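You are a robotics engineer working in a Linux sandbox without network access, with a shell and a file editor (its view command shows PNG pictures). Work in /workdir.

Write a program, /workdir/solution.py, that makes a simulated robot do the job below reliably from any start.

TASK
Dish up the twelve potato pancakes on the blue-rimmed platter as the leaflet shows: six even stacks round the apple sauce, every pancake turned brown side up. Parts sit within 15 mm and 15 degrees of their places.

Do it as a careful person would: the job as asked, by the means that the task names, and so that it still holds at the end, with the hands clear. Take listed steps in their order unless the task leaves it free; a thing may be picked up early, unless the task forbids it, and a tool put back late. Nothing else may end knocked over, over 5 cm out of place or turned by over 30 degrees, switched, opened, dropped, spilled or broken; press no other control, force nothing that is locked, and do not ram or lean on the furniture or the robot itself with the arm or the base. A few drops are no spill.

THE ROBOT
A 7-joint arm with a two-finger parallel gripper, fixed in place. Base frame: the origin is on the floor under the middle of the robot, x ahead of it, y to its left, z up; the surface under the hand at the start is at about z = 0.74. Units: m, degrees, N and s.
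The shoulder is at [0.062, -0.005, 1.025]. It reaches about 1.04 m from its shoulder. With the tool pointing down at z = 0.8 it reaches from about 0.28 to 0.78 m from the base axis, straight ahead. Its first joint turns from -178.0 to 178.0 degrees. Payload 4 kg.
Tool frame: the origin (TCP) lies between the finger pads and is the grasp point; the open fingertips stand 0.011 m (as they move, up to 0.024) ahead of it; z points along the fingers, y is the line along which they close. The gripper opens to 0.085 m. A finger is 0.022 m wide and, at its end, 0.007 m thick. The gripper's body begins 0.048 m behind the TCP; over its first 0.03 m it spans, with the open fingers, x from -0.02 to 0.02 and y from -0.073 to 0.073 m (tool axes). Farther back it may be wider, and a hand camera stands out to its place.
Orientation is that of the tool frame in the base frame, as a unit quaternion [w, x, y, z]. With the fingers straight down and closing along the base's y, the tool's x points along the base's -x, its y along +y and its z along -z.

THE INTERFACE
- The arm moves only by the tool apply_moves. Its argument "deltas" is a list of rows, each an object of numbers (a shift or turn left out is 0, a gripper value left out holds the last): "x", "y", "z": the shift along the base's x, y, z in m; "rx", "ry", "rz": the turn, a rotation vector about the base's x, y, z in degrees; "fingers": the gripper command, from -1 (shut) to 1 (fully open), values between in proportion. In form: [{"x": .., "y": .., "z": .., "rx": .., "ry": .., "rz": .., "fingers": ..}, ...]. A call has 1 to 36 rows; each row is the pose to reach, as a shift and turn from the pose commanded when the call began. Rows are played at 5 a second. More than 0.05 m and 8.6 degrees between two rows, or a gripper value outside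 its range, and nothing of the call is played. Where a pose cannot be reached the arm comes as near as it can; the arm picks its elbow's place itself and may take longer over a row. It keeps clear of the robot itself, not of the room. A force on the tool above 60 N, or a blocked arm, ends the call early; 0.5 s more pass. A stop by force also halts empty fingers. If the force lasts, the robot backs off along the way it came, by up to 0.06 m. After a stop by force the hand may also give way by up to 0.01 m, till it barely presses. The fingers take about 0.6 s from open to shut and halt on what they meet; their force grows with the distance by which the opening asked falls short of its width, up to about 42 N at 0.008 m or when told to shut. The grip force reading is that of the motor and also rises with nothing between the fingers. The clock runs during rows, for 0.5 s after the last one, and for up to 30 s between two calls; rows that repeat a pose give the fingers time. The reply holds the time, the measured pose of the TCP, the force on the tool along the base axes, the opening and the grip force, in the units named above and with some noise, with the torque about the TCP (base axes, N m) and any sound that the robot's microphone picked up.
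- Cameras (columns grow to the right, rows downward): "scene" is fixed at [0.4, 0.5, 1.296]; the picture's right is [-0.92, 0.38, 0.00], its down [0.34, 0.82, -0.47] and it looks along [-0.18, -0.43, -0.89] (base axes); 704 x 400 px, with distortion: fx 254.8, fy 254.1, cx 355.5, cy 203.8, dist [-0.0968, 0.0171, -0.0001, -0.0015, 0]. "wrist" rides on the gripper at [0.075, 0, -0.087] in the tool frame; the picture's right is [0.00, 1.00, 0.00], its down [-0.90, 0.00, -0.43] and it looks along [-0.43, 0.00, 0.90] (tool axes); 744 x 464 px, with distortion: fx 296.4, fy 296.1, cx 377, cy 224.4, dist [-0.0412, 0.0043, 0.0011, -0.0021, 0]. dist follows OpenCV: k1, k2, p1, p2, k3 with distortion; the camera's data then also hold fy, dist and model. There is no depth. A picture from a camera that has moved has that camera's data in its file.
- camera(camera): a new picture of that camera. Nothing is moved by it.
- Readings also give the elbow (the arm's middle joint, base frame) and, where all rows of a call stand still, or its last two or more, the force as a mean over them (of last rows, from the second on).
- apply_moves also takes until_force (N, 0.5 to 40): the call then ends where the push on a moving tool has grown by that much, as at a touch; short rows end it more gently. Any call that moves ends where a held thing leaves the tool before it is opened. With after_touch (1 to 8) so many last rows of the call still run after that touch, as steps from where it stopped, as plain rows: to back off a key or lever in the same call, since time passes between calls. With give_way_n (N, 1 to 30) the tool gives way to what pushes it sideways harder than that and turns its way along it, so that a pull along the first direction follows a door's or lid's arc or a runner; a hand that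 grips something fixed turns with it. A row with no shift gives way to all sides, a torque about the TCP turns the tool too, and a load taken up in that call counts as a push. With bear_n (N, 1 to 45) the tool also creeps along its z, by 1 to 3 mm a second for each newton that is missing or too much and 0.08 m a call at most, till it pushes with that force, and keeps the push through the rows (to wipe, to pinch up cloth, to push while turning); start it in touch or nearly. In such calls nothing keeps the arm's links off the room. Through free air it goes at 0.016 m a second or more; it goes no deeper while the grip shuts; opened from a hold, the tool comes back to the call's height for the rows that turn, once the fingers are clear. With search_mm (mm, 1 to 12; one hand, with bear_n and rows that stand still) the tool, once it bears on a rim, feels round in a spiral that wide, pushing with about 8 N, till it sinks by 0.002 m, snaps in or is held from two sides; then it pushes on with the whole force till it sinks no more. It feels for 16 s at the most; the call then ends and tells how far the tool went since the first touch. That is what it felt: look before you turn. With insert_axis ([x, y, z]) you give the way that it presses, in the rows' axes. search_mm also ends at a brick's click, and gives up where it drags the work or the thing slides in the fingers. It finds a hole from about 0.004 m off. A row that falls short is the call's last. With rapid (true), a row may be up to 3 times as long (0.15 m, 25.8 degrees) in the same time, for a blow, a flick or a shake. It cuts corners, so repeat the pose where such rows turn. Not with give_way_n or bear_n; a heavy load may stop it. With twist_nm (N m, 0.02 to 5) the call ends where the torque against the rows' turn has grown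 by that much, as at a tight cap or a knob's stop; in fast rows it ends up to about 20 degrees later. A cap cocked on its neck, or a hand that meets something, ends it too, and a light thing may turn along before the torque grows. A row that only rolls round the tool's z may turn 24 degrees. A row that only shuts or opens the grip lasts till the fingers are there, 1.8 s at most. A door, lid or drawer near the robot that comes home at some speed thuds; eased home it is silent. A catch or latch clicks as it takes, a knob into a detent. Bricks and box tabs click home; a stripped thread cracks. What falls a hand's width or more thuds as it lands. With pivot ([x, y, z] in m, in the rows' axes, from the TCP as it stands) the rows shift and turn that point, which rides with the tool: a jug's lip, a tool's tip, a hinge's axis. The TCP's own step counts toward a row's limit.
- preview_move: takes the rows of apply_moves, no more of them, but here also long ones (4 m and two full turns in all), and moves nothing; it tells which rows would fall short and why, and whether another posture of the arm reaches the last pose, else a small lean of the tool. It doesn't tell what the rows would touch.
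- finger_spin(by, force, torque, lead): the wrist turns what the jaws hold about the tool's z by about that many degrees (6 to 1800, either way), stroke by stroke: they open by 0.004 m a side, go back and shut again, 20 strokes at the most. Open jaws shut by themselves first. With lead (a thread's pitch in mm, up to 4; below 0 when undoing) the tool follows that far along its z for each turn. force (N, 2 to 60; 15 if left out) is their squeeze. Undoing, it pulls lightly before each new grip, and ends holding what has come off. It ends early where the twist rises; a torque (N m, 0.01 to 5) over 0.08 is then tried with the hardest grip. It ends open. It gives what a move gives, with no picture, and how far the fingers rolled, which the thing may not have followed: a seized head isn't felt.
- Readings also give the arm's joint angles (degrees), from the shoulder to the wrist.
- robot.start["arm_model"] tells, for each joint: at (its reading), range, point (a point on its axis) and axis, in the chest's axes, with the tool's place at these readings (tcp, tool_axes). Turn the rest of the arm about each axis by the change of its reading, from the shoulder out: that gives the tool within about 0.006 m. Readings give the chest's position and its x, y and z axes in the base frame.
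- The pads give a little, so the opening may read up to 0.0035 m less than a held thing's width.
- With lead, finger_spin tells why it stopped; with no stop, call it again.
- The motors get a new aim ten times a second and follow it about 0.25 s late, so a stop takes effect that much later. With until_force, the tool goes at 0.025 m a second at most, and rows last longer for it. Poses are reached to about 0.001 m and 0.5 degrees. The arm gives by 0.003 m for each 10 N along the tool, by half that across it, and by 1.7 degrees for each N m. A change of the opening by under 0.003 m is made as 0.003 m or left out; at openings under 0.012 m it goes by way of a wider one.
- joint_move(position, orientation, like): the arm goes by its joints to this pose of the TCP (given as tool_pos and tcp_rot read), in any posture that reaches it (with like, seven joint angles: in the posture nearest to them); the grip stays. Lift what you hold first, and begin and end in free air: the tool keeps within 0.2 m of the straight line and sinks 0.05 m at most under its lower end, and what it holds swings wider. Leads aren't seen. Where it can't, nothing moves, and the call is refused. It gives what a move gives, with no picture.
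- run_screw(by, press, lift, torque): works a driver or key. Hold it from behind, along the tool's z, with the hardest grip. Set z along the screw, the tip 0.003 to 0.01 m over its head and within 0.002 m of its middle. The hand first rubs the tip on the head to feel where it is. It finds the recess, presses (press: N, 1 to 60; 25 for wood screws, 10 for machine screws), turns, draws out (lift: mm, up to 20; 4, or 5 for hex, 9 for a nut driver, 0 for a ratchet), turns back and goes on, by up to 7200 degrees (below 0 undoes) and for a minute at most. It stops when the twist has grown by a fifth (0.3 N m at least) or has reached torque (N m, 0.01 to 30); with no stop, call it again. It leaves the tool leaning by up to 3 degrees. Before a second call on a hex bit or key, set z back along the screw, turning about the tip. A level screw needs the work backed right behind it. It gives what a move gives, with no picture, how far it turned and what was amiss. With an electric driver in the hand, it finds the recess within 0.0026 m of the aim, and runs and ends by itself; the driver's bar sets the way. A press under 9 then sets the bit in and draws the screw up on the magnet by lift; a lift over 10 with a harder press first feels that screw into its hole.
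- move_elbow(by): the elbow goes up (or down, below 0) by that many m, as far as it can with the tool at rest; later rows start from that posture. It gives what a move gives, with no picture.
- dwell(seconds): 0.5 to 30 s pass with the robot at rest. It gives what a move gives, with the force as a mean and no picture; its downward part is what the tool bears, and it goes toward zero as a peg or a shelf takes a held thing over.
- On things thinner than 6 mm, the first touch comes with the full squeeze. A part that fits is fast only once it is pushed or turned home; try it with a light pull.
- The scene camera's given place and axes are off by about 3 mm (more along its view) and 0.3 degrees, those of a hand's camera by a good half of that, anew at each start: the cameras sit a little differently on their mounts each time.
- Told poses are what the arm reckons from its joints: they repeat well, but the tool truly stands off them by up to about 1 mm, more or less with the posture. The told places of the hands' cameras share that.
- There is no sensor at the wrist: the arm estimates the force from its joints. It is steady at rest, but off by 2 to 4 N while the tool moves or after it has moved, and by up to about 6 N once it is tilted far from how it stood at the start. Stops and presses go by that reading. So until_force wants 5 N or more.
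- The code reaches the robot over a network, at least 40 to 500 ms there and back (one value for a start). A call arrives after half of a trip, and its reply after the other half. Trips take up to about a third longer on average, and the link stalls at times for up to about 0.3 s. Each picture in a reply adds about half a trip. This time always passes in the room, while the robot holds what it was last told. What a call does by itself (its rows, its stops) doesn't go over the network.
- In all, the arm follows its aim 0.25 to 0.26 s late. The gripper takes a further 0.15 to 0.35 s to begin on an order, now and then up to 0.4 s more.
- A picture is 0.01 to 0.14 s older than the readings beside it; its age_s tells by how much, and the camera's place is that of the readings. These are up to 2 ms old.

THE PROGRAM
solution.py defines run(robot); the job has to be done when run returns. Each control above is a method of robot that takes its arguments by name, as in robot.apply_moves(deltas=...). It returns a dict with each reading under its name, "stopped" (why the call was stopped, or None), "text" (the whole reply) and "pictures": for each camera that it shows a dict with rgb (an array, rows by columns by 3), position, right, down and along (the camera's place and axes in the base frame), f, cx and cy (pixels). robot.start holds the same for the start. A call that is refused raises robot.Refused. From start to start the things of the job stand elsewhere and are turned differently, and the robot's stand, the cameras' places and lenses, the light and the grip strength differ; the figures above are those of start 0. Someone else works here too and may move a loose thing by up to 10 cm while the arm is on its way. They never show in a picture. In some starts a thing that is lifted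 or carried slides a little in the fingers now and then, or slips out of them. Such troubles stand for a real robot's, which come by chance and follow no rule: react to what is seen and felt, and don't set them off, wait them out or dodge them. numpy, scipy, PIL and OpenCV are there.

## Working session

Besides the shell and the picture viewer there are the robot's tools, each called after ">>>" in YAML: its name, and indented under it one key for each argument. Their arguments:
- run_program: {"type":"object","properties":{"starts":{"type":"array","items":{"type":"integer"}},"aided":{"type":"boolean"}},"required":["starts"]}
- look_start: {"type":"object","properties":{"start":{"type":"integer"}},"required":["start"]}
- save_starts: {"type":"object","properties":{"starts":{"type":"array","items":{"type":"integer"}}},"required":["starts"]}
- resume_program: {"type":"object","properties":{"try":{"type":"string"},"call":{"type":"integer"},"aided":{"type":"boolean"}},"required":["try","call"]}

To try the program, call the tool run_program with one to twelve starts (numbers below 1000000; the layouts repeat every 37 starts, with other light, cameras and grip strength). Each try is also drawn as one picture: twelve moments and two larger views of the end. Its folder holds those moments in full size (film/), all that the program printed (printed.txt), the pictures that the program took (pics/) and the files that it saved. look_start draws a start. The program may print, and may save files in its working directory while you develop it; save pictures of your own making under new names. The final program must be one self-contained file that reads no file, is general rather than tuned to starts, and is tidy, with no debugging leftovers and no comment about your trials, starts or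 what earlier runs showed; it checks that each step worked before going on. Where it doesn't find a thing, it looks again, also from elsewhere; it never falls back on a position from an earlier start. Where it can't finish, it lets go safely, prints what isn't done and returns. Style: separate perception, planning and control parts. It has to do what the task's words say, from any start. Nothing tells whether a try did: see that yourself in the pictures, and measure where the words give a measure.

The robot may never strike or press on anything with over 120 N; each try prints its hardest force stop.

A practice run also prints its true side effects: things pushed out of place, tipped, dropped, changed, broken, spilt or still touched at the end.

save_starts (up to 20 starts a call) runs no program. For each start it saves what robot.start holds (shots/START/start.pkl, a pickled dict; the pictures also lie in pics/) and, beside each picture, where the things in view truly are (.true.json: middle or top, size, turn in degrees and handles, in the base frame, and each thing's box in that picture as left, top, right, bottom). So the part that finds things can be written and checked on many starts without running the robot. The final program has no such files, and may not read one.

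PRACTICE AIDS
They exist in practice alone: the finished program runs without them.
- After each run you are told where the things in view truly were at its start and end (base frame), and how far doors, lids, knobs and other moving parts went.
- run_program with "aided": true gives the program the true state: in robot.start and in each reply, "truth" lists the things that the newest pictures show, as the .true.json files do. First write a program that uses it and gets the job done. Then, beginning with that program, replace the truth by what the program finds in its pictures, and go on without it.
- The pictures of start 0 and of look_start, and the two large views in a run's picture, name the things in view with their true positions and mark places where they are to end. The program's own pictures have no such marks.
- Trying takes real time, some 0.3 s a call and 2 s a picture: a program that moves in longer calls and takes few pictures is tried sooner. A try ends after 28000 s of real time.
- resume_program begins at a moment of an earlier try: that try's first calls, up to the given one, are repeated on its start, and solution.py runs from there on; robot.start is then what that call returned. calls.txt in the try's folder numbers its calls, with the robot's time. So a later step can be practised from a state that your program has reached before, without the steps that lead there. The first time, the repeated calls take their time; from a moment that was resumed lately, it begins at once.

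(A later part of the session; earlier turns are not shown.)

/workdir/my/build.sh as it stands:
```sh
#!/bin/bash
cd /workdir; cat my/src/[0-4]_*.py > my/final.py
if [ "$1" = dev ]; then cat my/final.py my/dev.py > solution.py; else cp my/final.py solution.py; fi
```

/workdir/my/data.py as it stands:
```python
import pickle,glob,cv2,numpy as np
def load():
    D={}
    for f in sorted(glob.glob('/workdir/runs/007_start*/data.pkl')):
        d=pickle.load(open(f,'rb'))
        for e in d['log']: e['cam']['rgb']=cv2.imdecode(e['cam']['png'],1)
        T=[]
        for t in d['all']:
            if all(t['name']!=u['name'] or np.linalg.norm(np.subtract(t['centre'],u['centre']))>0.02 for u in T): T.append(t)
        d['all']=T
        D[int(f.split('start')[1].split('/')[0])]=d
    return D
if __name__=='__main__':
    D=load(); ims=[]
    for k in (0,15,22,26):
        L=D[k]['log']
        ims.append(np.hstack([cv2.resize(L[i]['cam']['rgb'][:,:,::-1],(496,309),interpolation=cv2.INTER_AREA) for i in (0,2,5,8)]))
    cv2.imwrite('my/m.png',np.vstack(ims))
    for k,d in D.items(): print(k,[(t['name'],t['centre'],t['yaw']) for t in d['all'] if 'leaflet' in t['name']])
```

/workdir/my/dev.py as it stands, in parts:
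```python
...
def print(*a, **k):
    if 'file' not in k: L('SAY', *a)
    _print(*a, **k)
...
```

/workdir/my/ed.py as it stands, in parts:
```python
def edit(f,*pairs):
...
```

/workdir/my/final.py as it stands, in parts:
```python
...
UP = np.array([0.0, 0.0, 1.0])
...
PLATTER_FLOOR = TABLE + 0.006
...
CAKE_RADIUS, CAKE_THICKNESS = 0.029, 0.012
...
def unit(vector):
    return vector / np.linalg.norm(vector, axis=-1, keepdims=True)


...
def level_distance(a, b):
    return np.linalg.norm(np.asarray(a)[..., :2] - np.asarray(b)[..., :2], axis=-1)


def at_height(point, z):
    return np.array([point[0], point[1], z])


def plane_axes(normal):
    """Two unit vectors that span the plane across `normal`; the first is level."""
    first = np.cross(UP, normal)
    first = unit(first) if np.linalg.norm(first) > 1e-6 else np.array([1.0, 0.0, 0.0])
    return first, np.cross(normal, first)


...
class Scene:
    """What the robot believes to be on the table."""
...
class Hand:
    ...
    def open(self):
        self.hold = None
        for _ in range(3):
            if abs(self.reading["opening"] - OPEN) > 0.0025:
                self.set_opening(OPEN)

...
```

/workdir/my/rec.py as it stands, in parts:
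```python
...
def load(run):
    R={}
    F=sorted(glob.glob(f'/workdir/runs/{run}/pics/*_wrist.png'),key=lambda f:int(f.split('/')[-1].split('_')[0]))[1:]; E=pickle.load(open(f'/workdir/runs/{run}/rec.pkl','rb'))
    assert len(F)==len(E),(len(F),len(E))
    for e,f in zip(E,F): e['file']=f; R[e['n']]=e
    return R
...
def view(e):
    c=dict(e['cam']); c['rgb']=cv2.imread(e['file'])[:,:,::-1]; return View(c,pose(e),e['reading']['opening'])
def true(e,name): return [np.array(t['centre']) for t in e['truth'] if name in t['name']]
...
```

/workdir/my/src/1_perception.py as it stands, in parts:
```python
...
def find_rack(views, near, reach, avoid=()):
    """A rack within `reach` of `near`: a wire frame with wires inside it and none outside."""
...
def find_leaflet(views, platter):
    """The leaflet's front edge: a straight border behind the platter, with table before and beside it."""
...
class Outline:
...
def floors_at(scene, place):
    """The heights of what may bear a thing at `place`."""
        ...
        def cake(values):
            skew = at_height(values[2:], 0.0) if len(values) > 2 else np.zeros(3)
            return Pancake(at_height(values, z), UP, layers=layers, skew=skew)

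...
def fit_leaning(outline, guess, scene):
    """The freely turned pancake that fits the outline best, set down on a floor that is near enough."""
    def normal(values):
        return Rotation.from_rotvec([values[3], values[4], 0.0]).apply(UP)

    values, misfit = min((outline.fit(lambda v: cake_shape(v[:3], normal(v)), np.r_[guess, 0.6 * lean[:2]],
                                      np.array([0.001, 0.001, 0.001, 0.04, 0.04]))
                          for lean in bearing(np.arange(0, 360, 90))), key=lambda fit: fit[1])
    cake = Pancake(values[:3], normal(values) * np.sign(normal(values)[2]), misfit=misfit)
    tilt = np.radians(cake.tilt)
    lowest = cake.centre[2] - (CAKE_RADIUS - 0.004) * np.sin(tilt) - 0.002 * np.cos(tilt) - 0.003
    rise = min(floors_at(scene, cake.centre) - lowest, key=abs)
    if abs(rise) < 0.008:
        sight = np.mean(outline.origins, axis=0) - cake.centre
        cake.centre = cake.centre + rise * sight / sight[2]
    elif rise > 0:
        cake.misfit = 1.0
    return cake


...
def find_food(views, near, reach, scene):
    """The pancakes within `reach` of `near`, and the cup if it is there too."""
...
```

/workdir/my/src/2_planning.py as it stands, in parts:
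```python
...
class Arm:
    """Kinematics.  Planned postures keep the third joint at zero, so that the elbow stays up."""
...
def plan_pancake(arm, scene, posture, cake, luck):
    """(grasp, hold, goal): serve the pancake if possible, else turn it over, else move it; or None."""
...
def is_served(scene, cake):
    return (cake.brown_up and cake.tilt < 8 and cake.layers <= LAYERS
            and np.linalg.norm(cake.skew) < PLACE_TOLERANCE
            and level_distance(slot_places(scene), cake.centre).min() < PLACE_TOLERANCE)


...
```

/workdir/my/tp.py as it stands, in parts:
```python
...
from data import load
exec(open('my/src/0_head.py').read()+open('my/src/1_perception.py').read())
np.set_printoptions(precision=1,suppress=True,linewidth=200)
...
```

>>> run_program:
  starts: [9,25,27,28]
  aided: true

```text
start 9: the program ran to its end; ended at 1426 s after 826 calls; force stops 0; side effects: none; picture: runs/016_start9/film.png
truly, at the start (base frame, m): round platter middle [0.538, 0.261, 0.748], turned -44.0 degrees; apple sauce cup middle [0.753, 0.279, 0.76], turned -45.0 degrees; fried potato pancake middle [0.249, 0.501, 0.764], turned 108.0 degrees; fried potato pancake middle [0.319, 0.413, 0.764], turned -11.0 degrees; fried potato pancake middle [0.347, 0.537, 0.764], turned 36.0 degrees; fried potato pancake middle [0.395, 0.461, 0.764], turned 83.0 degrees; fried potato pancake middle [0.427, 0.631, 0.764], turned 165.0 degrees; fried potato pancake middle [0.471, 0.508, 0.764], turned 177.0 degrees; fried potato pancake middle [0.629, 0.014, 0.764], turned -123.0 degrees; fried potato pancake middle [0.693, -0.05, 0.764], turned -76.0 degrees; fried potato pancake middle [0.648, 0.122, 0.757], turned 48.0 degrees; fried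 potato pancake middle [0.757, 0.014, 0.764], turned 18.0 degrees; fried potato pancake middle [0.757, 0.141, 0.764], turned 65.0 degrees; fried potato pancake middle [0.809, -0.069, 0.746], turned -73.0 degrees; draining rack middle [0.371, 0.499, 0.749], turned -58.0 degrees
truly, at the end (base frame, m): round platter middle [0.538, 0.262, 0.748], turned -44.0 degrees; apple sauce cup middle [0.542, 0.266, 0.766], turned 11.0 degrees; fried potato pancake middle [0.458, 0.251, 0.751], turned 173.0 degrees; fried potato pancake middle [0.459, 0.253, 0.763], turned 99.0 degrees; fried potato pancake middle [0.564, 0.341, 0.764], turned 60.0 degrees; fried potato pancake middle [0.489, 0.327, 0.752], turned 58.0 degrees; fried potato pancake middle [0.618, 0.282, 0.764], turned 160.0 degrees; fried potato pancake middle [0.49, 0.328, 0.764], turned 30.0 degrees; fried potato pancake middle [0.592, 0.205, 0.764], turned 142.0 degrees; fried potato pancake middle [0.509, 0.188, 0.752], turned -12.0 degrees; fried potato pancake middle [0.593, 0.203, 0.752], turned 62.0 degrees; fried potato pancake middle [0.51, 0.189, 0.764], turned 53.0 degrees; fried potato pancake middle [0.617, 0.279, 0.752], turned 86.0 degrees; fried potato pancake middle [0.565, 0.341, 0.752], turned -123.0 degrees; draining rack middle [0.725, 0.046, 0.749], turned -45.0 degrees; draining rack middle [0.371, 0.499, 0.749], turned -58.0 degrees
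Looking again, because the thing to take is not where it was seen.
Looking again, because the load slipped out of the fingers.
Looking again, because the fingers got no proper grip.
Looking again, because the load slipped out of the fingers.
Looking again, because the load slipped out of the fingers.
Looking again, because the load slipped out of the fingers.
Looking again, because the fingers got no proper grip.
Looking again, because the load slipped out of the fingers.
Looking again, because the load slipped out of the fingers.
Looking again, because no way to take hold.
Looking again, because no way to take hold.
Looking again, because no way to take hold.
Looking again, because the fingers got no proper grip.
Looking again, because the load slipped out of the fingers.
Done: six stacks round the apple sauce.
EVAL n 12 worst mm 13 tilts 1 z [0.751, 0.752, 0.763, 0.764] cup [6] time 1426.2

start 25: the program ran to its end; ended at 1250 s after 594 calls; force stops 0; side effects: none; picture: runs/016_start25/film.png
truly, at the start (base frame, m): round platter middle [0.396, 0.387, 0.748], turned -55.0 degrees; apple sauce cup middle [0.628, 0.448, 0.76], turned -48.0 degrees; fried potato pancake middle [0.098, 0.567, 0.764], turned -49.0 degrees; fried potato pancake middle [0.221, 0.535, 0.764], turned 12.0 degrees; fried potato pancake middle [0.2, 0.66, 0.764], turned 59.0 degrees; fried potato pancake middle [0.273, 0.608, 0.764], turned 106.0 degrees; fried potato pancake middle [0.251, 0.733, 0.764], turned 153.0 degrees; fried potato pancake middle [0.325, 0.681, 0.764], turned -160.0 degrees; fried potato pancake middle [0.523, 0.191, 0.764], turned -123.0 degrees; fried potato pancake middle [0.587, 0.127, 0.764], turned -76.0 degrees; fried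 potato pancake middle [0.587, 0.255, 0.764], turned -29.0 degrees; fried potato pancake middle [0.651, 0.191, 0.764], turned 18.0 degrees; fried potato pancake middle [0.67, 0.348, 0.764], turned -143.0 degrees; fried potato pancake middle [0.672, 0.075, 0.746], turned -128.0 degrees; draining rack middle [0.236, 0.634, 0.749], turned -35.0 degrees; draining rack middle [0.619, 0.223, 0.749], turned -45.0 degrees
truly, at the end (base frame, m): round platter middle [0.396, 0.387, 0.748], turned -55.0 degrees; apple sauce cup middle [0.398, 0.387, 0.766], turned 12.0 degrees; fried potato pancake middle [0.315, 0.385, 0.752], turned -69.0 degrees; fried potato pancake middle [0.356, 0.459, 0.764], turned 139.0 degrees; fried potato pancake middle [0.315, 0.383, 0.764], turned 55.0 degrees; fried potato pancake middle [0.356, 0.457, 0.752], turned 96.0 degrees; fried potato pancake middle [0.438, 0.459, 0.752], turned 151.0 degrees; fried potato pancake middle [0.44, 0.457, 0.764], turned 5.0 degrees; fried potato pancake middle [0.438, 0.316, 0.764], turned 164.0 degrees; fried potato pancake middle [0.357, 0.315, 0.764], turned -45.0 degrees; fried potato pancake middle [0.477, 0.386, 0.752], turned -21.0 degrees; fried potato pancake middle [0.48, 0.384, 0.764], turned -119.0 degrees; fried potato pancake middle [0.438, 0.318, 0.752], turned -103.0 degrees; fried potato pancake middle [0.358, 0.314, 0.752], turned -38.0 degrees; draining rack middle [0.619, 0.223, 0.749], turned -45.0 degrees; draining rack middle [0.236, 0.634, 0.749], turned -35.0 degrees
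Looking again, because the load slipped out of the fingers.
Looking again, because the load slipped out of the fingers.
Looking again, because the fingers got no proper grip.
Looking again, because the load slipped out of the fingers.
Looking again, because the fingers got no proper grip.
Looking again, because the fingers got no proper grip.
Done: six stacks round the apple sauce.
EVAL n 12 worst mm 25 tilts 0 z [0.752, 0.764] cup [2] time 1249.2

start 27: the program ran to its end; ended at 616 s after 358 calls; force stops 0; side effects: none; picture: runs/016_start27/film.png
truly, at the start (base frame, m): round platter middle [0.437, 0.291, 0.748], turned -44.0 degrees; apple sauce cup middle [0.647, 0.315, 0.76], turned -45.0 degrees; fried potato pancake middle [0.069, 0.479, 0.764], turned 139.0 degrees; fried potato pancake middle [0.148, 0.376, 0.764], turned -2.0 degrees; fried potato pancake middle [0.158, 0.503, 0.764], turned 45.0 degrees; fried potato pancake middle [0.216, 0.435, 0.764], turned 92.0 degrees; fried potato pancake middle [0.272, 0.604, 0.757], turned -39.0 degrees; fried potato pancake middle [0.284, 0.494, 0.764], turned -174.0 degrees; fried potato pancake middle [0.503, 0.055, 0.764], turned -128.0 degrees; fried potato pancake middle [0.652, -0.076, 0.746], turned 131.0 degrees; fried potato pancake middle [0.572, 0.113, 0.764], turned -34.0 degrees; fried potato pancake middle [0.63, 0.044, 0.764], turned 13.0 degrees; fried potato pancake middle [0.638, 0.191, 0.764], turned -107.0 degrees; fried potato pancake middle [0.732, 0.1, 0.764], turned 147.0 degrees; draining rack middle [0.187, 0.469, 0.749], turned -49.0 degrees; draining rack middle [0.601, 0.079, 0.749], turned -50.0 degrees
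truly, at the end (base frame, m): round platter middle [0.437, 0.291, 0.748], turned -44.0 degrees; apple sauce cup middle [0.439, 0.291, 0.766], turned -34.0 degrees; fried potato pancake middle [0.069, 0.479, 0.764], turned 139.0 degrees; fried potato pancake middle [0.148, 0.376, 0.764], turned -2.0 degrees; fried potato pancake middle [0.158, 0.503, 0.764], turned 45.0 degrees; fried potato pancake middle [0.377, 0.344, 0.752], turned 46.0 degrees; fried potato pancake middle [0.427, 0.406, 0.758], turned -161.0 degrees; fried potato pancake middle [0.284, 0.494, 0.764], turned -174.0 degrees; fried potato pancake middle [0.503, 0.055, 0.764], turned -128.0 degrees; fried potato pancake middle [0.652, -0.076, 0.746], turned 131.0 degrees; fried potato pancake middle [0.501, 0.244, 0.752], turned -44.0 degrees; fried potato pancake middle [0.63, 0.044, 0.764], turned 13.0 degrees; fried potato pancake middle [0.513, 0.32, 0.752], turned -85.0 degrees; fried potato pancake middle [0.43, 0.215, 0.752], turned 83.0 degrees; draining rack middle [0.601, 0.079, 0.749], turned -50.0 degrees; draining rack middle [0.187, 0.469, 0.749], turned -49.0 degrees
Looking again, because the load slipped out of the fingers.
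Looking again, because the load slipped out of the fingers.
Looking again, because no way to take hold.
Looking again, because no way to take hold.
Looking again, because no way to take hold.
Looking again, because no way to take hold.
Looking again, because no way to take hold.
Not done: 4 of 12 pancakes are in their places, brown side up.
EVAL n 12 worst mm 348 tilts 180 z [0.746, 0.752, 0.758, 0.764] cup [2] time 615.9

start 28: the program ran to its end; ended at 1316 s after 693 calls; force stops 0; side effects: none; picture: runs/016_start28/film.png
truly, at the start (base frame, m): round platter middle [0.443, 0.435, 0.748], turned -50.0 degrees; apple sauce cup middle [0.647, 0.456, 0.76], turned -45.0 degrees; fried potato pancake middle [0.092, 0.548, 0.764], turned -4.0 degrees; fried potato pancake middle [0.182, 0.508, 0.764], turned 5.0 degrees; fried potato pancake middle [0.174, 0.636, 0.764], turned 52.0 degrees; fried potato pancake middle [0.242, 0.576, 0.764], turned 99.0 degrees; fried potato pancake middle [0.212, 0.743, 0.764], turned -98.0 degrees; fried potato pancake middle [0.301, 0.643, 0.764], turned -167.0 degrees; fried potato pancake middle [0.53, 0.208, 0.764], turned -124.0 degrees; fried potato pancake middle [0.623, 0.109, 0.764], turned 54.0 degrees; fried potato pancake middle [0.594, 0.271, 0.764], turned -30.0 degrees; fried potato pancake middle [0.657, 0.207, 0.764], turned 17.0 degrees; fried potato pancake middle [0.665, 0.347, 0.764], turned -125.0 degrees; fried potato pancake middle [0.797, 0.217, 0.746], turned -33.0 degrees; draining rack middle [0.208, 0.606, 0.749], turned -42.0 degrees
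truly, at the end (base frame, m): round platter middle [0.443, 0.434, 0.748], turned -50.0 degrees; apple sauce cup middle [0.443, 0.436, 0.766], turned 5.0 degrees; fried potato pancake middle [0.362, 0.432, 0.752], turned -69.0 degrees; fried potato pancake middle [0.363, 0.433, 0.764], turned 149.0 degrees; fried potato pancake middle [0.477, 0.508, 0.764], turned 73.0 degrees; fried potato pancake middle [0.397, 0.502, 0.752], turned 121.0 degrees; fried potato pancake middle [0.477, 0.51, 0.752], turned -118.0 degrees; fried potato pancake middle [0.396, 0.504, 0.764], turned 80.0 degrees; fried potato pancake middle [0.406, 0.365, 0.764], turned -177.0 degrees; fried potato pancake middle [0.405, 0.363, 0.752], turned 110.0 degrees; fried potato pancake middle [0.487, 0.367, 0.752], turned -10.0 degrees; fried potato pancake middle [0.523, 0.443, 0.764], turned 44.0 degrees; fried potato pancake middle [0.524, 0.442, 0.752], turned -139.0 degrees; fried potato pancake middle [0.489, 0.366, 0.764], turned -62.0 degrees; draining rack middle [0.626, 0.239, 0.749], turned -46.0 degrees; draining rack middle [0.208, 0.606, 0.749], turned -42.0 degrees
Looking again, because the load slipped out of the fingers.
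Looking again, because the load slipped out of the fingers.
Looking again, because the load slipped out of the fingers.
Looking again, because no way to take hold.
Looking again, because no way to take hold.
Looking again, because no way to take hold.
Looking again, because the load slipped out of the fingers.
Looking again, because the load slipped out of the fingers.
Done: six stacks round the apple sauce.
EVAL n 12 worst mm 20 tilts 0 z [0.752, 0.764] cup [2] time 1316.1
```

```bash
cd /workdir && grep -n "SAY\|SABOT\|plan_pancake" runs/016_start27/log.txt | tail -30; echo; grep -v "  \. " runs/016_start27/log.txt | tail -60
```

```text
57:38 66s plan_pancake hd -10 tilt 0 holdtilt 0 cost 2.4 platter [575.7 112.4 780.6] (0.4s)
86:60 103s plan_pancake hd 20 tilt 0 holdtilt 0 cost 2.3 platter [641.8 190.1 780.6] (0.3s)
116:82 140s plan_pancake hd 10 tilt 10 holdtilt -10 cost 2.4 platter [221.8 437.6 782.2] (0.4s)
128:92 160s SABOTAGE [ 9.4 -2.5  0. ]
135:98 167s SAY Looking again, because the load slipped out of the fingers.
171:118 197s plan_pancake hd 140 tilt 0 holdtilt 0 cost 2.9 platter [387.2 342.7 768.6] (0.5s)
200:140 240s plan_pancake hd 130 tilt 10 holdtilt -10 cost 2.4 platter [733.8 101.7 782.2] (0.4s)
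231:163 288s plan_pancake hd 39 tilt 1 holdtilt 30 cost 0.9 platter [278.5 608.6 774.2] (0.4s)
243:173 312s SABOTAGE [-25.5  31.6   0. ]
250:179 319s SAY Looking again, because the load slipped out of the fingers.
290:200 356s plan_pancake None (0.5s)
291:200 356s SAY Looking again, because no way to take hold.
328:218 381s plan_pancake None (0.4s)
329:218 381s SAY Looking again, because no way to take hold.
366:236 412s plan_pancake None (0.4s)
367:236 412s SAY Looking again, because no way to take hold.
404:254 445s plan_pancake None (0.5s)
405:254 445s SAY Looking again, because no way to take hold.
442:272 474s plan_pancake None (0.4s)
443:272 474s SAY Looking again, because no way to take hold.
602:358 616s SAY Not done: 4 of 12 pancakes are in their places, brown side up.
603:358 616s SAY EVAL n 12 worst mm 348 tilts 180 z [0.746, 0.752, 0.758, 0.764] cup [2] time 615.9

      [378.7 346.1 752. ] L1 B tilt 0 mis 0.14 v4 sk0 err [1.7 2.1 0. ] tilt 0
      [632.4  45.  764. ] L1 P tilt 0 mis 0.23 v4 sk0 err [2.4 1.  0. ] tilt 180
      [516.5 321.1 752. ] L1 B tilt 0 mis 0.17 v5 sk0 err [3.5 1.1 0. ] tilt 0
      [433.2 215.6 752. ] L1 B tilt 0 mis 0.18 v5 sk0 err [3.2 0.6 0. ] tilt 0
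      [503.7 244.2 752. ] L1 B tilt 0 mis 0.31 v4 sk0 err [2.7 0.2 0. ] tilt 0 (4.8s)
322 559s find_platter [440.8 291.6 746. ] err [3.8 0.6] (0.0s)
322 559s find_food cup [442.2 291.7 766. ] err [3.2 0.7]
      [380.2 344.8 752. ] L1 B tilt 0 mis 0.10 v2 sk0 err [3.2 0.8 0. ] tilt 0
      [430.5 408.1 753.2] L1 B tilt 19 mis 0.05 v2 sk0 err [ 3.5  2.1 -4.8] tilt 14
      [516.7 320.2 752. ] L1 B tilt 0 mis 0.07 v2 sk0 err [3.7 0.2 0. ] tilt 0
      [433.5 215.8 752. ] L1 B tilt 0 mis 0.08 v2 sk0 err [3.5 0.8 0. ] tilt 0
      [504.5 244.1 752. ] L1 B tilt 0 mis 0.11 v2 sk0 err [3.5 0.1 0. ] tilt 0 (0.5s)
336 580s find_platter [440.4 291.9 746. ] err [3.4 0.9] (0.0s)
336 580s find_rack [604.4  77.9 740. ] err [ 3.4 -1.1] (0.4s)
336 580s find_rack [187.4 470.9 740. ] err  (0.4s)
336 580s find_food cup [441.8 291.9 766. ] err [2.8 0.9]
      [655.  -76.9 746. ] L1 B tilt 0 mis 0.15 v4 sk0 err [ 3.  -0.9  0. ] tilt 0
      [506.5  54.8 764. ] L1 P tilt 0 mis 0.20 v4 sk0 err [ 3.5 -0.2  0. ] tilt 180
      [516.2 320.9 752. ] L1 B tilt 0 mis 0.23 v6 sk0 err [3.2 0.9 0. ] tilt 0
      [632.7  44.9 764. ] L1 P tilt 0 mis 0.19 v4 sk0 err [2.7 0.9 0. ] tilt 180
      [149.1 378.9 764. ] L1 P tilt 0 mis 0.17 v2 sk0 err [1.1 2.9 0. ] tilt 180
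      [ 71.  481.5 764. ] L1 B tilt 0 mis 0.18 v3 sk0 err [2.  2.5 0. ] tilt 0
      [287.4 495.5 764. ] L1 P tilt 0 mis 0.21 v4 sk0 err [3.4 1.5 0. ] tilt 180
      [160.  505.5 764. ] L1 P tilt 0 mis 0.22 v4 sk0 err [2.  2.5 0. ] tilt 180
      [378.9 346.  752. ] L1 B tilt 0 mis 0.20 v5 sk0 err [1.9 2.  0. ] tilt 0
      [429.9 409.3 751.4] L1 B tilt 15 mis 0.11 v7 sk0 err [ 2.9  3.3 -6.6] tilt 14
      [433.2 215.8 752. ] L1 B tilt 0 mis 0.11 v3 sk0 err [3.2 0.8 0. ] tilt 0
      [504.8 243.7 752. ] L1 B tilt 0 mis 0.21 v4 sk0 err [ 3.8 -0.3  0. ] tilt 0 (3.6s)
340 589s find_platter [440.8 291.6 746. ] err [3.8 0.6] (0.0s)
340 589s find_food cup [442.2 291.8 766. ] err [3.2 0.8]
      [430.5 408.  753.3] L1 B tilt 20 mis 0.05 v2 sk0 err [ 3.5  2.  -4.7] tilt 14
      [380.3 344.8 752. ] L1 B tilt 0 mis 0.10 v2 sk0 err [3.3 0.8 0. ] tilt 0
      [516.6 320.2 752. ] L1 B tilt 0 mis 0.07 v2 sk0 err [3.6 0.2 0. ] tilt 0
      [433.6 215.9 752. ] L1 B tilt 0 mis 0.09 v2 sk0 err [3.6 0.9 0. ] tilt 0
      [504.5 244.2 752. ] L1 B tilt 0 mis 0.11 v2 sk0 err [3.5 0.2 0. ] tilt 0 (0.2s)
354 604s find_platter [440.3 292.  746. ] err [3.3 1. ] (0.1s)
354 604s find_rack [604.3  78.  740. ] err [ 3.3 -1. ] (0.5s)
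354 604s find_rack [187.3 471.  740. ] err  (0.5s)
354 604s find_food cup [441.6 292.4 766. ] err [2.6 1.4]
      [654.6 -76.3 746. ] L1 B tilt 0 mis 0.12 v5 sk0 err [ 2.6 -0.3  0. ] tilt 0
      [160.5 505.4 764. ] L1 P tilt 0 mis 0.14 v3 sk0 err [2.5 2.4 0. ] tilt 180
      [632.2  45.4 764. ] L1 P tilt 0 mis 0.21 v6 sk0 err [2.2 1.4 0. ] tilt 180
      [506.2  55.2 764. ] L1 P tilt 0 mis 0.20 v4 sk0 err [3.2 0.2 0. ] tilt 180
      [287.9 495.2 764. ] L1 P tilt 0 mis 0.17 v5 sk0 err [3.9 1.2 0. ] tilt 180
      [ 72.  481.5 764. ] L1 B tilt 0 mis 0.13 v3 sk0 err [3.  2.5 0. ] tilt 0
      [379.4 345.6 752. ] L1 B tilt 0 mis 0.19 v5 sk0 err [2.4 1.6 0. ] tilt 0
      [430.1 409.  751.1] L1 B tilt 14 mis 0.12 v6 sk0 err [ 3.1  3.  -6.9] tilt 14
      [150.2 378.9 764. ] L1 P tilt 0 mis 0.14 v2 sk0 err [2.2 2.9 0. ] tilt 180
      [516.6 321.  752. ] L1 B tilt 0 mis 0.19 v6 sk0 err [3.6 1.  0. ] tilt 0
      [433.6 214.9 752. ] L1 B tilt 0 mis 0.19 v5 sk0 err [ 3.6 -0.1  0. ] tilt 0
      [504.1 244.8 752. ] L1 B tilt 0 mis 0.19 v6 sk0 err [3.1 0.8 0. ] tilt 0 (5.1s)
358 616s find_platter [440.8 291.6 746. ] err [3.8 0.6] (0.0s)
358 616s find_food cup [442.3 291.7 766. ] err [3.3 0.7]
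      [380.3 344.7 752. ] L1 B tilt 0 mis 0.11 v2 sk0 err [3.3 0.7 0. ] tilt 0
      [430.6 408.1 753.2] L1 B tilt 19 mis 0.05 v2 sk0 err [ 3.6  2.1 -4.8] tilt 14
      [516.8 320.2 752. ] L1 B tilt 0 mis 0.08 v2 sk0 err [3.8 0.2 0. ] tilt 0
      [433.6 215.8 752. ] L1 B tilt 0 mis 0.10 v2 sk0 err [3.6 0.8 0. ] tilt 0
      [504.5 244.  752. ] L1 B tilt 0 mis 0.10 v2 sk0 err [3.5 0.  0. ] tilt 0 (0.3s)
358 616s SAY Not done: 4 of 12 pancakes are in their places, brown side up.
358 616s SAY EVAL n 12 worst mm 348 tilts 180 z [0.746, 0.752, 0.758, 0.764] cup [2] time 615.9
```

View /workdir/runs/016_start27/film.png

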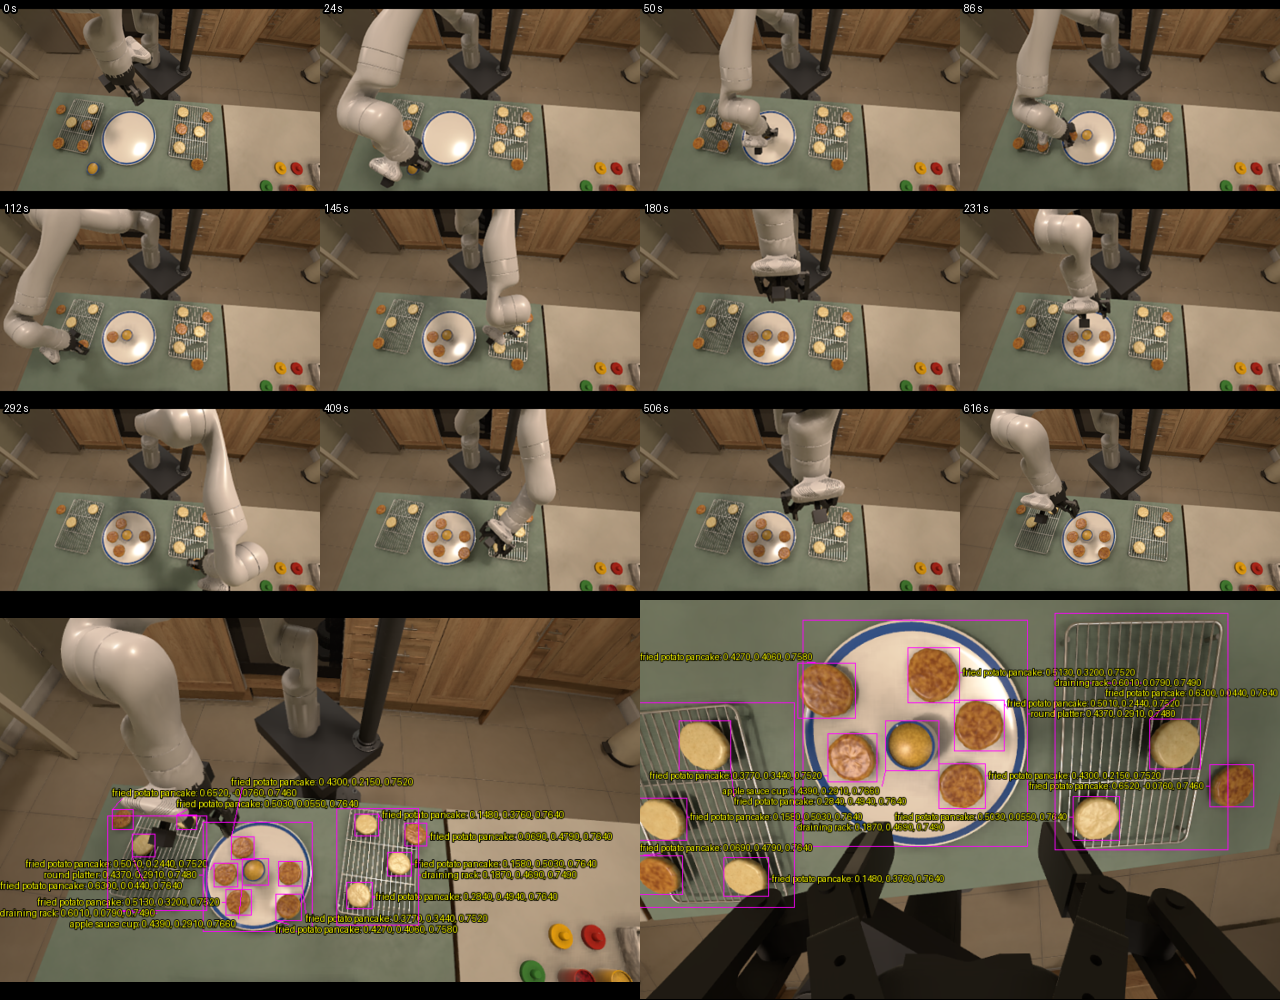

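```bash
cd /workdir && cat my/tplan.py | head -40; cat my/ed.py; sed -n 1,60p my/tq.py; grep -n "no way\|plan_pancake None" -B8 runs/016_start9/log.txt | grep -v "  \. " | cut -c1-130 | head -60
```

```text
import sys,time,pickle,json; sys.path.insert(0,'/workdir/my')
from data import load
exec(open('my/final.py').read())
np.set_printoptions(precision=1,suppress=True,linewidth=200)
D=load()
def mk(e): return View(e['cam'],Pose(e['p'],e['R']),e['opening'])
for k in map(int,sys.argv[1:]):
    d=D[k]; st=pickle.load(open(f'shots/{k}/start.pkl','rb')); arm=Arm(st); q=np.array(st['joint angles'])
    print(k,1000*(arm.pose(q).place-st['tool_pos']), arm.pose(q).axes.ravel())
    V=[mk(e) for e in d['log']]; sc=Scene(); sc.platter=find_platter(V[:3],[0.45,0.1],0.5)
    for i in range(2): sc.racks.append(find_rack(V[:3],sc.platter,0.45,[sc.platter]+[r.centre for r in sc.racks]))
    sc.leaflet=find_leaflet(V,sc.platter); sc.pancakes,_=find_food(V[:3],sc.platter,0.52,sc)
    sc.cup=np.array([t['centre'] for t in d['all'] if 'sauce cup' in t['name']][0]); luck=lambda n:0
    def go(q2,hold=None):
        global q
        r=plan_route(arm,sc,q,q2,hold); q=q2; return len(r)
    def do(thing,plan,t0):
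        global sc
        g,h,goal=plan; n1=go(g.hover); sc=sc.without(thing); r=plan_release(arm,sc,q,h,goal); n2=go(r.hover,h)
        assert np.abs(arm.pose(r.hover).axes-r.pose.axes).max()<1e-6
        place=min(goal.places,key=lambda p:level_distance(p,r.pose.place))
        print('  ',1000*g.pose.place,'tilt',h.tilt,'cost %.1f %.1f'%(g.cost,r.cost),g.hover.round(),r.hover.round(),'pl' if goal.on_platter else 'TURN' if goal.wires is not None else 'park',n1,n2,'%.1fs'%(time.time()-t0))
        if h.is_cup: sc.cup=place
        else:
            sc.pancakes=[c for c in sc.pancakes if level_distance(c.centre,place)>0.02]+[Pancake(place,UP,layers=1+(goal.on_platter and place[2]>0.76))]
    go(plan_look(arm,sc,q,sc.cup,0.26,-UP,0.12)); t0=time.time()
    do(sc.cup,plan_cup(arm,sc,q,luck),t0)
    for i in range(20):
        go(plan_look(arm,sc,q,sc.platter,0.3,-UP,0.12))
        c=next_pancake(sc,lambda p:0)
        if c is None: break
        go(plan_look(arm,sc,q,c.centre,0.25,-UP,0.12)); t0=time.time()
        do(c,plan_pancake(arm,sc,q,c,luck),t0)
def edit(f,*pairs):
    f='/workdir/my/'+f; s=open(f).read()
    for p in pairs:
        if len(p)==2:
            assert p[0] in s,p[0]; s=s.replace(p[0],p[1])
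        else:
            a=s.index(p[0]); b=s.index(p[1],a) if p[1] else len(s); s=s[:a]+p[2]+s[b:]
    open(f,'w').write(s)
"""offline: perception on recorded view pairs against truth; prints only the disagreements"""
import sys,glob,os
os.environ['OMP_NUM_THREADS']=os.environ['OPENBLAS_NUM_THREADS']='1'
from multiprocessing import Pool
exec(open('/workdir/my/rec.py').read().split("if __name__")[0])
cv2.setNumThreads(1)
def groups(R):
    G=[]; last=None
    for n,e in R.items():
        if 'view_pair' not in e['caller']: last=None; continue
        kind='platter' if 'inspect_platter' in e['caller'] else 'cake'
        if last==kind and len(G[-1][1])%2: G[-1][1].append(n)
        else: G.append((kind,[n]))
        last=kind
    G=[g for g in G if len(g[1])==2]
    if os.environ.get('MULTI'):
        N=list(R); H=[]
        for k,ns in G:
            i=N.index(ns[-1]); more=N[i+1:i+4]
            if len(more)==3 and all(R[n]['caller'][-1]=='picture' and R[n]['caller'][-2]=='run' for n in more): H.append(('multi',[more[int(j)] for j in os.environ['MULTI']]+ns))
        return H
    return G
def one(a):
    run,kind,ns=a; R=RS[run]; V=[view(R[n]) for n in ns]; e=R[ns[-1]]
    P=true(e,'round platter') or true(R[ns[0]],'round platter')
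    if not P: return None
    T=[t for t in e['truth'] if 'fried' in t['name']]
    cup=true(e,'sauce cup'); pl=at_height(P[0],PLATTER_FLOOR)
    T=[t for t in T if level_distance(t['centre'],pl)<0.17]
    if not T: return None
    lf=LF[run]; sc=Scene(platter=pl,cup=cup[0] if cup else None,leaflet=lf)
    found,c=find_food(V,pl,0.155,sc); out=[]; used=set()
    tops=[t for t in T if level_distance(t['centre'],pl)<0.14 and min(v.shows(np.array(t['centre'])) for v in V)>0.9 and not any(level_distance(t['centre'],u['centre'])<0.036 and u['centre'][2]>t['centre'][2]+0.006 for u in T)]
    odd=any(8<t['tilt']<172 or any(0.006<level_distance(t['centre'],u['centre'])<0.06 for u in T) for t in T)
    for t in tops:
        tc=np.array(t['centre']); m=min(found,key=lambda k:level_distance(k.centre,tc),default=None)
        under=[1000*level_distance(tc,u['centre']) for u in T if u is not t and level_distance(tc,u['centre'])<0.06]
        desc='true z%.0f tilt %d nb %s'%(1000*tc[2],t['tilt'],np.rint(under))
        if m is None or level_distance(m.centre,tc)>0.02: out.append('MISS '+desc); continue
        used.add(id(m)); tt=min(t['tilt'],180-t['tilt'])
        if level_distance(m.centre,tc)>0.006 or abs(m.centre[2]-tc[2])>0.0035 or abs(m.tilt-tt)>10 or m.brown_up!=(t['tilt']<90):
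            out.append('BAD %s err %s L%d tilt %.0f mis %.2f %s v%d sk%.0f'%(desc,1000*(m.centre-tc),m.layers,m.tilt,m.misfit,'B' if m.brown_up else 'P',m.seen_by,1000*np.linalg.norm(m.skew)))
    for m in found:
        if id(m) not in used and m.seen_by>1 and min(v.shows(m.centre) for v in V)>0.85 and level_distance(m.centre,pl)<0.145:
            d=min(np.linalg.norm(m.centre-t['centre']) for t in T)
            if d>0.007: out.append('EXTRA %.0f mm off, L%d tilt %.0f mis %.2f'%(1000*d,m.layers,m.tilt,m.misfit))
    return run,kind,ns,len(tops),odd,out
RS={};LF={};J=[]
import re
for p in sys.argv[1:]:
    for d in sorted(glob.glob('/workdir/runs/'+p)):
        run=d.split('/')[-1]; RS[run]=load(run); m=re.search(r'find_leaflet \[(.*?)\] (\S+)',open(d+'/log.txt').read())
        LF[run]=Placed(np.array(m[1].split(),float)/1000,float(m[2])) if m else None
        J+=[(run,k,ns) for k,ns in groups(RS[run])]
with Pool(os.cpu_count()) as p: res=[r for r in p.map(one,J) if r]
seen={}
for run,kind,ns,n,odd,out in res:
    for o in out: seen.setdefault((run,re.sub(r'\s+',' ',o.split(' err')[0])[:5 if 'EXTRA' in o else 99]),[]).append((ns[-1],kind[0],re.sub(r'\s+',' ',o)))
if not os.environ.get('Q'):
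    for (run,_),v in seen.items(): print(run[1:],len(v),'x',*v[-1])
646-      [618.2 282.  752. ] L1 B tilt 0 mis 0.07 v2 sk0 err [0.2 3.  0. ] tilt 0
647-      [592.8 205.8 752. ] L1 B tilt 0 mis 0.13 v2 sk0 err [-0.2  2.8  0. ] tilt 0 (0.2s)
650-419 699s find_food cup [543.2 266.7 766. ] err [1.2 0.7]
651-      [414.8 252.7 754.1] L1 B tilt 22 mis 0.05 v2 sk0 err [-1.2  1.7 -4.9] tilt 20
652-      [508.3 190.4 752. ] L1 B tilt 0 mis 0.07 v2 sk0 err [-0.7  2.4  0. ] tilt 0
653-      [489. 330. 752.] L1 B tilt 0 mis 0.09 v2 sk0 err [0. 3. 0.] tilt 0 (0.2s)
654:419 699s plan_pancake None (0.4s)
655:419 699s SAY Looking again, because no way to take hold.
--
684-      [618.3 281.8 752. ] L1 B tilt 0 mis 0.07 v2 sk0 err [0.3 2.8 0. ] tilt 0
685-      [592.9 205.7 752. ] L1 B tilt 0 mis 0.13 v2 sk0 err [-0.1  2.7  0. ] tilt 0 (0.2s)
688-437 725s find_food cup [543.  267.1 766. ] err [1.  1.1]
689-      [414.8 252.9 754.1] L1 B tilt 22 mis 0.06 v2 sk0 err [-1.2  1.9 -4.9] tilt 20
690-      [508.4 190.6 752. ] L1 B tilt 0 mis 0.06 v2 sk0 err [-0.6  2.6  0. ] tilt 0
691-      [489.  330.1 752. ] L1 B tilt 0 mis 0.08 v2 sk0 err [0.  3.1 0. ] tilt 0 (0.2s)
692:437 725s plan_pancake None (0.4s)
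693:437 725s SAY Looking again, because no way to take hold.
--
722-      [618.2 282.  752. ] L1 B tilt 0 mis 0.08 v2 sk0 err [0.2 3.  0. ] tilt 0
723-      [592.7 205.9 752. ] L1 B tilt 0 mis 0.13 v2 sk0 err [-0.3  2.9  0. ] tilt 0 (0.2s)
726-455 751s find_food cup [540.4 266.6 766. ] err [-1.6  0.6]
727-      [486.7 328.9 752. ] L1 B tilt 0 mis 0.08 v2 sk0 err [-2.3  1.9  0. ] tilt 0
728-      [506. 190. 752.] L1 B tilt 0 mis 0.15 v2 sk0 err [-3.  2.  0.] tilt 0
729-      [412.7 250.2 753.9] L1 B tilt 21 mis 0.06 v2 sk0 err [-3.3 -0.8 -5.1] tilt 20 (0.4s)
730:455 751s plan_pancake None (0.4s)
731:455 751s SAY Looking again, because no way to take hold.
```

```bash
cd /workdir && grep -n "plan_pancake None" -B9 runs/016_start28/log.txt | grep -v "  \. " | cut -c1-130 | head -30; for s in 9 25 28; do echo == $s; grep "no proper" -B7 runs/016_start$s/log.txt | cut -c1-170 | head -26; done
```

```text
381-257 474s find_food cup [441.7 437.7 766. ] err [-1.3  1.7]
382-      [486.5 370.4 752. ] L1 B tilt 0 mis 0.14 v2 sk0 err [-0.5  3.4  0. ] tilt 0
383-      [404.4 365.8 752. ] L1 B tilt 0 mis 0.06 v1 sk0 err [-0.6  2.8  0. ] tilt 0
384-      [395.8 504.7 752. ] L1 B tilt 0 mis 0.08 v2 sk0 err [-1.2  2.7  0. ] tilt 0
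385-      [360.4 434.3 752. ] L1 B tilt 0 mis 0.05 v1 sk0 err [-1.6  2.3  0. ] tilt 0
386-      [520.3 443.4 752. ] L1 B tilt 0 mis 0.20 v2 sk0 err [-1.7  2.4  0. ] tilt 0
387-      [476.7 482.7 752. ] L1 B tilt 0 mis 0.23 v2 sk0 err [-1.3  1.7  0. ] tilt 0 (0.8s)
388:257 474s plan_pancake None (0.4s)
--
423-275 506s find_food cup [441.7 437.8 766. ] err [-1.3  1.8]
424-      [486.6 370.5 752. ] L1 B tilt 0 mis 0.13 v2 sk0 err [-0.4  3.5  0. ] tilt 0
425-      [404.4 365.8 752. ] L1 B tilt 0 mis 0.06 v1 sk0 err [-0.6  2.8  0. ] tilt 0
426-      [395.8 504.8 752. ] L1 B tilt 0 mis 0.08 v2 sk0 err [-1.2  2.8  0. ] tilt 0
427-      [360.6 434.6 752. ] L1 B tilt 0 mis 0.05 v1 sk0 err [-1.4  2.6  0. ] tilt 0
428-      [520.4 443.6 752. ] L1 B tilt 0 mis 0.19 v2 sk0 err [-1.6  2.6  0. ] tilt 0
429-      [476.7 482.8 752. ] L1 B tilt 0 mis 0.23 v2 sk0 err [-1.3  1.8  0. ] tilt 0 (0.9s)
430:275 506s plan_pancake None (0.4s)
--
465-293 538s find_food cup [441.  437.1 766. ] err [-2.   1.1]
466-      [486.4 369.9 752. ] L1 B tilt 0 mis 0.06 v1 sk0 err [-0.6  2.9  0. ] tilt 0
467-      [395.3 504.3 752. ] L1 B tilt 0 mis 0.08 v2 sk0 err [-1.7  2.3  0. ] tilt 0
468-      [360.1 433.8 752. ] L1 B tilt 0 mis 0.05 v2 sk0 err [-1.9  1.8  0. ] tilt 0
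469-      [402.9 365.5 752. ] L1 B tilt 0 mis 0.06 v1 sk0 err [-2.1  2.5  0. ] tilt 0
470-      [519.8 443.2 752. ] L1 B tilt 0 mis 0.19 v2 sk0 err [-2.2  2.2  0. ] tilt 0
471-      [476.3 482.4 752. ] L1 B tilt 0 mis 0.23 v2 sk0 err [-1.7  1.4  0. ] tilt 0 (0.8s)
472:293 538s plan_pancake None (0.4s)
== 9
166 285s   . swing [0.476, 0.2039, 0.8355] [28 40 -1 90  5 59 18] F [-1.6, -0.4, 1.8] op 0.072 0.1 dq 1 err [ 0.3 -0.  -0.7] 
167 287s   . approach [0.4756, 0.2036, 0.7877] [28 45 -1 92  5 52 18] F [-3.6, -0.2, 2.4] op 0.072 0.0  
168 287s lies_as_believed True (0.0s)
169 291s   . creep [0.4759, 0.204, 0.7698] [28 47 -1 92  5 50 18] F [-2.1, 1.1, 1.9] op 0.072 0.0  
170 293s   . set_opening [0.4768, 0.205, 0.7739] [28 46 -1 92  6 50 17] F [-3.2, -0.5, 6.9] op 0.0536 4.5  
171 294s   . grip [0.4768, 0.205, 0.7739] [28 46 -1 92  6 50 17] F [-3.3, -0.6, 7.1] op 0.0536 4.4  
172 295s   . grip [0.4768, 0.205, 0.7739] [28 46 -1 92  6 50 17] F [-3.2, -0.7, 7.0] op 0.0536 4.9  
172 295s SAY Looking again, because the fingers got no proper grip.
--
321 540s   . swing [0.483, 0.2537, 0.8367] [ 37  35   1 101  12  39 -65] F [-2.9, -0.5, 0.1] op 0.0728 0.0 dq 1 err [0.3 0.3 0.5] 
322 543s   . approach [0.4825, 0.2536, 0.7864] [ 38  41   3 103  13  32 -67] F [-3.7, -0.8, 0.0] op 0.0728 0.2  
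323 543s lies_as_believed True (0.0s)
324 547s   . creep [0.4826, 0.2533, 0.7707] [ 38  42   3 104  13  29 -67] F [-2.7, 0.2, 1.3] op 0.0728 0.1  
325 550s   . set_opening [0.4829, 0.2544, 0.7736] [ 38  42   3 103  13  30 -67] F [-1.5, -0.1, 2.3] op 0.0528 4.7  
326 551s   . grip [0.4829, 0.2543, 0.7735] [ 38  42   3 103  13  30 -67] F [-1.4, 0.0, 2.5] op 0.0528 5.0  
327 552s   . grip [0.4829, 0.2542, 0.7735] [ 38  42   3 103  13  30 -67] F [-1.7, 0.0, 2.4] op 0.0528 4.9  
327 552s SAY Looking again, because the fingers got no proper grip.
--
499 830s   . swing [0.4254, 0.6302, 0.8353] [59 62 -1 43 -2 65 12] F [-1.4, -1.4, -1.0] op 0.0723 0.1 dq 1 err [ 0.2 -0.1 -0.9] 
500 832s   . approach [0.4252, 0.6304, 0.7998] [59 64 -1 44 -1 62 11] F [-3.3, -0.1, -0.3] op 0.072 0.1  
501 832s lies_as_believed True (0.0s)
502 836s   . creep [0.4251, 0.6305, 0.7825] [59 65 -1 47 -1 58 12] F [-3.8, -1.0, 1.5] op 0.072 0.1  
503 838s   . set_opening [0.4259, 0.6312, 0.7865] [59 65 -1 47 -1 58 12] F [-0.3, 0.5, 3.3] op 0.0531 3.4  
504 839s   . grip [0.4259, 0.6312, 0.7865] [59 65 -1 47 -1 58 12] F [-0.2, 0.6, 3.3] op 0.0531 3.0  
505 840s   . grip [0.4258, 0.6312, 0.7865] [59 65 -1 47 -1 58 12] F [-0.2, 0.6, 3.3] op 0.0531 2.8  
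505 840s SAY Looking again, because the fingers got no proper grip.
== 25
157 317s   . creep [0.4717, 0.2778, 0.7821] [34 49 -1 83  2 58  4] F [1.0, 0.2, 1.0] op 0.0721 0.0  
158 319s   . set_opening [0.4726, 0.2781, 0.7838] [34 49 -1 83  2 58  4] F [1.6, 0.2, 0.9] op 0.0503 1.2  stopped in row 2: the held thing left the tool; the commande
159 320s   . grip [0.4725, 0.2782, 0.7838] [34 49 -1 83  2 58  4] F [-0.6, 0.7, 0.2] op 0.0529 0.0  
160 321s   . grip [0.4725, 0.2782, 0.7838] [34 49 -1 83  2 58  4] F [-0.6, 0.8, 0.1] op 0.0529 0.1  
161 323s   . grip [0.4725, 0.2782, 0.7838] [34 49 -1 83  2 58  4] F [-0.5, 0.7, 0.1] op 0.0529 0.0  
162 324s   . grip [0.4725, 0.2782, 0.7838] [34 49 -1 83  2 58  4] F [-0.6, 0.6, 0.2] op 0.0529 0.0  
163 325s   . grip [0.4725, 0.2782, 0.7838] [34 49 -1 83  2 58  4] F [-0.6, 0.7, 0.2] op 0.0529 0.1  
163 325s SAY Looking again, because the fingers got no proper grip.
--
416 869s   . swing [0.2974, 0.702, 0.8359] [71 65  0 37  0 68 -1] F [0.0, -0.9, 0.6] op 0.0724 0.2 dq 0 err [-0.4  0.4 -0.3] 
417 871s   . approach [0.2977, 0.7013, 0.7987] [71 66  0 40  0 64 -1] F [-0.6, -0.6, 1.7] op 0.0724 0.1  
418 871s lies_as_believed True (0.0s)
419 876s   . creep [0.2981, 0.701, 0.7833] [71 67  0 41  0 62 -1] F [0.0, 0.4, 0.5] op 0.0724 0.1  
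420 878s   . set_opening [0.299, 0.7025, 0.7878] [71 67  0 41  0 62 -1] F [-0.6, -1.4, 5.4] op 0.0532 3.2  
421 879s   . grip [0.299, 0.7025, 0.7877] [71 67  0 41  0 62 -1] F [-0.6, -1.1, 5.3] op 0.0532 3.9  
422 880s   . grip [0.299, 0.7026, 0.7877] [71 67  0 41  0 62 -1] F [-0.6, -1.1, 5.3] op 0.0532 3.5  
422 880s SAY Looking again, because the fingers got no proper grip.
--
550 1157s   . swing [0.2997, 0.7024, 0.8359] [ 73  66   1  34   3  71 -23] F [-0.4, -0.6, 0.2] op 0.0724 0.1 dq 1 err [-0.3  0.1 -0.3] 
551 1160s   . approach [0.2998, 0.7021, 0.7995] [ 73  68   1  37   3  66 -24] F [-1.4, 0.7, 1.2] op 0.0724 0.0  
552 1160s lies_as_believed True (0.0s)
553 1164s   . creep [0.3, 0.7025, 0.7818] [ 73  68   1  39   3  63 -24] F [-0.6, -1.5, 1.0] op 0.0724 0.0  
554 1166s   . set_opening [0.2998, 0.7034, 0.7854] [ 73  68   1  39   3  63 -24] F [-0.6, -1.3, 2.3] op 0.0532 4.5  
555 1168s   . grip [0.2999, 0.7034, 0.7854] [ 73  68   1  39   3  63 -24] F [-0.7, -1.2, 2.3] op 0.0532 4.4  
556 1169s   . grip [0.2999, 0.7034, 0.7854] [ 73  68   1  39   3  63 -24] F [-0.6, -1.1, 2.3] op 0.0532 4.5  
556 1169s SAY Looking again, because the fingers got no proper grip.
== 28
```

```bash
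cd /workdir && python3 - <<'E'
import sys; sys.path.insert(0,'my')
from ed import edit
edit('src/1_perception.py',
("""    tilt = np.radians(cake.tilt)
    lowest = cake.centre[2] - (CAKE_RADIUS - 0.004) * np.sin(tilt) - 0.002 * np.cos(tilt) - 0.003
    rise = min(floors_at(scene, cake.centre) - lowest, key=abs)
""","""    downhill = -plane_axes(cake.normal)[1]
    foot = cake.centre + (CAKE_RADIUS - 0.004) * downhill - 0.002 * cake.normal - 0.003 * UP
    rise = min(floors_at(scene, foot) - foot[2], key=abs)
"""))
E
my/build.sh && cat > my/trim.py <<'E'
import sys,pickle
exec(open('/workdir/my/rec.py').read().split("if __name__")[0])
np.set_printoptions(precision=1,suppress=True,linewidth=200)
st=pickle.load(open('/workdir/shots/0/start.pkl','rb')); arm=Arm(st); q=np.array(st['joint angles'])
n=unit(np.array([0.3,0.1,1.])); print(plane_axes(n)[1])
for run,last in (('016_start27',200),('016_start27',236),('016_start9',419),('016_start28',257)):
    R=load(run); ns=[k for k in R if k<=last][-2:]; V=[view(R[k]) for k in ns]; e=R[ns[-1]]
    pl=[true(R[k],'round platter') for k in R if true(R[k],'round platter')][-1][0]; pl=at_height(pl,PLATTER_FLOOR)
    allv=[view(R[k]) for k in list(R)[:5]]
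    sc=Scene(platter=pl); sc.leaflet=find_leaflet(allv,pl)
    for i in range(2): sc.racks.append(find_rack(allv,pl,0.45,[pl]+[r.centre for r in sc.racks]))
    sc.pancakes,sc.cup=find_food(V,pl,0.16,sc)
    if sc.cup is None: sc.cup=pl+0.02*UP
    for c in sc.pancakes:
        t=min([t for t in e['truth'] if 'fried' in t['name']],key=lambda t:np.linalg.norm(c.centre-t['centre']))
        if not is_served(sc,c):
            p=plan_pancake(arm,sc,q,c,lambda n:0)
            print(run,1000*(c.centre-t['centre']),c.tilt,t['tilt'],'r',1000*level_distance(c.centre,pl),p and (p[0].cost,p[1].tilt,p[2].on_platter))
E
python3 my/trim.py
```

```text
[-0.9 -0.3  0.3]
016_start27 [ 2.9  1.2 -1. ] 14.072660882630402 14 r 116.4578110724836 (np.float64(2.3330800657573745), np.float64(-20.0), True)
016_start27 [3.7 0.8 0. ] 0.0 0 r 75.23198232579979 (np.float64(3.1605998565361917), np.float64(-10.0), True)
016_start27 [ 4.1 -1.  -1.9] 11.775130807320682 14 r 114.18876017130457 (np.float64(2.8185753932435205), np.float64(-10.0), True)
016_start27 [ 3.4 -2.3  0. ] 0.0 0 r 78.35395752981032 (np.float64(3.1215453454515734), np.float64(-10.0), True)
016_start9 [-0.8  2.1  1.4] 22.437729844492207 20 r 123.16402312422657 (np.float64(2.5737687161064393), np.float64(-20.0), True)
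016_start28 [-1.3  1.7  0. ] 0.0 0 r 59.23939960282537 None
```

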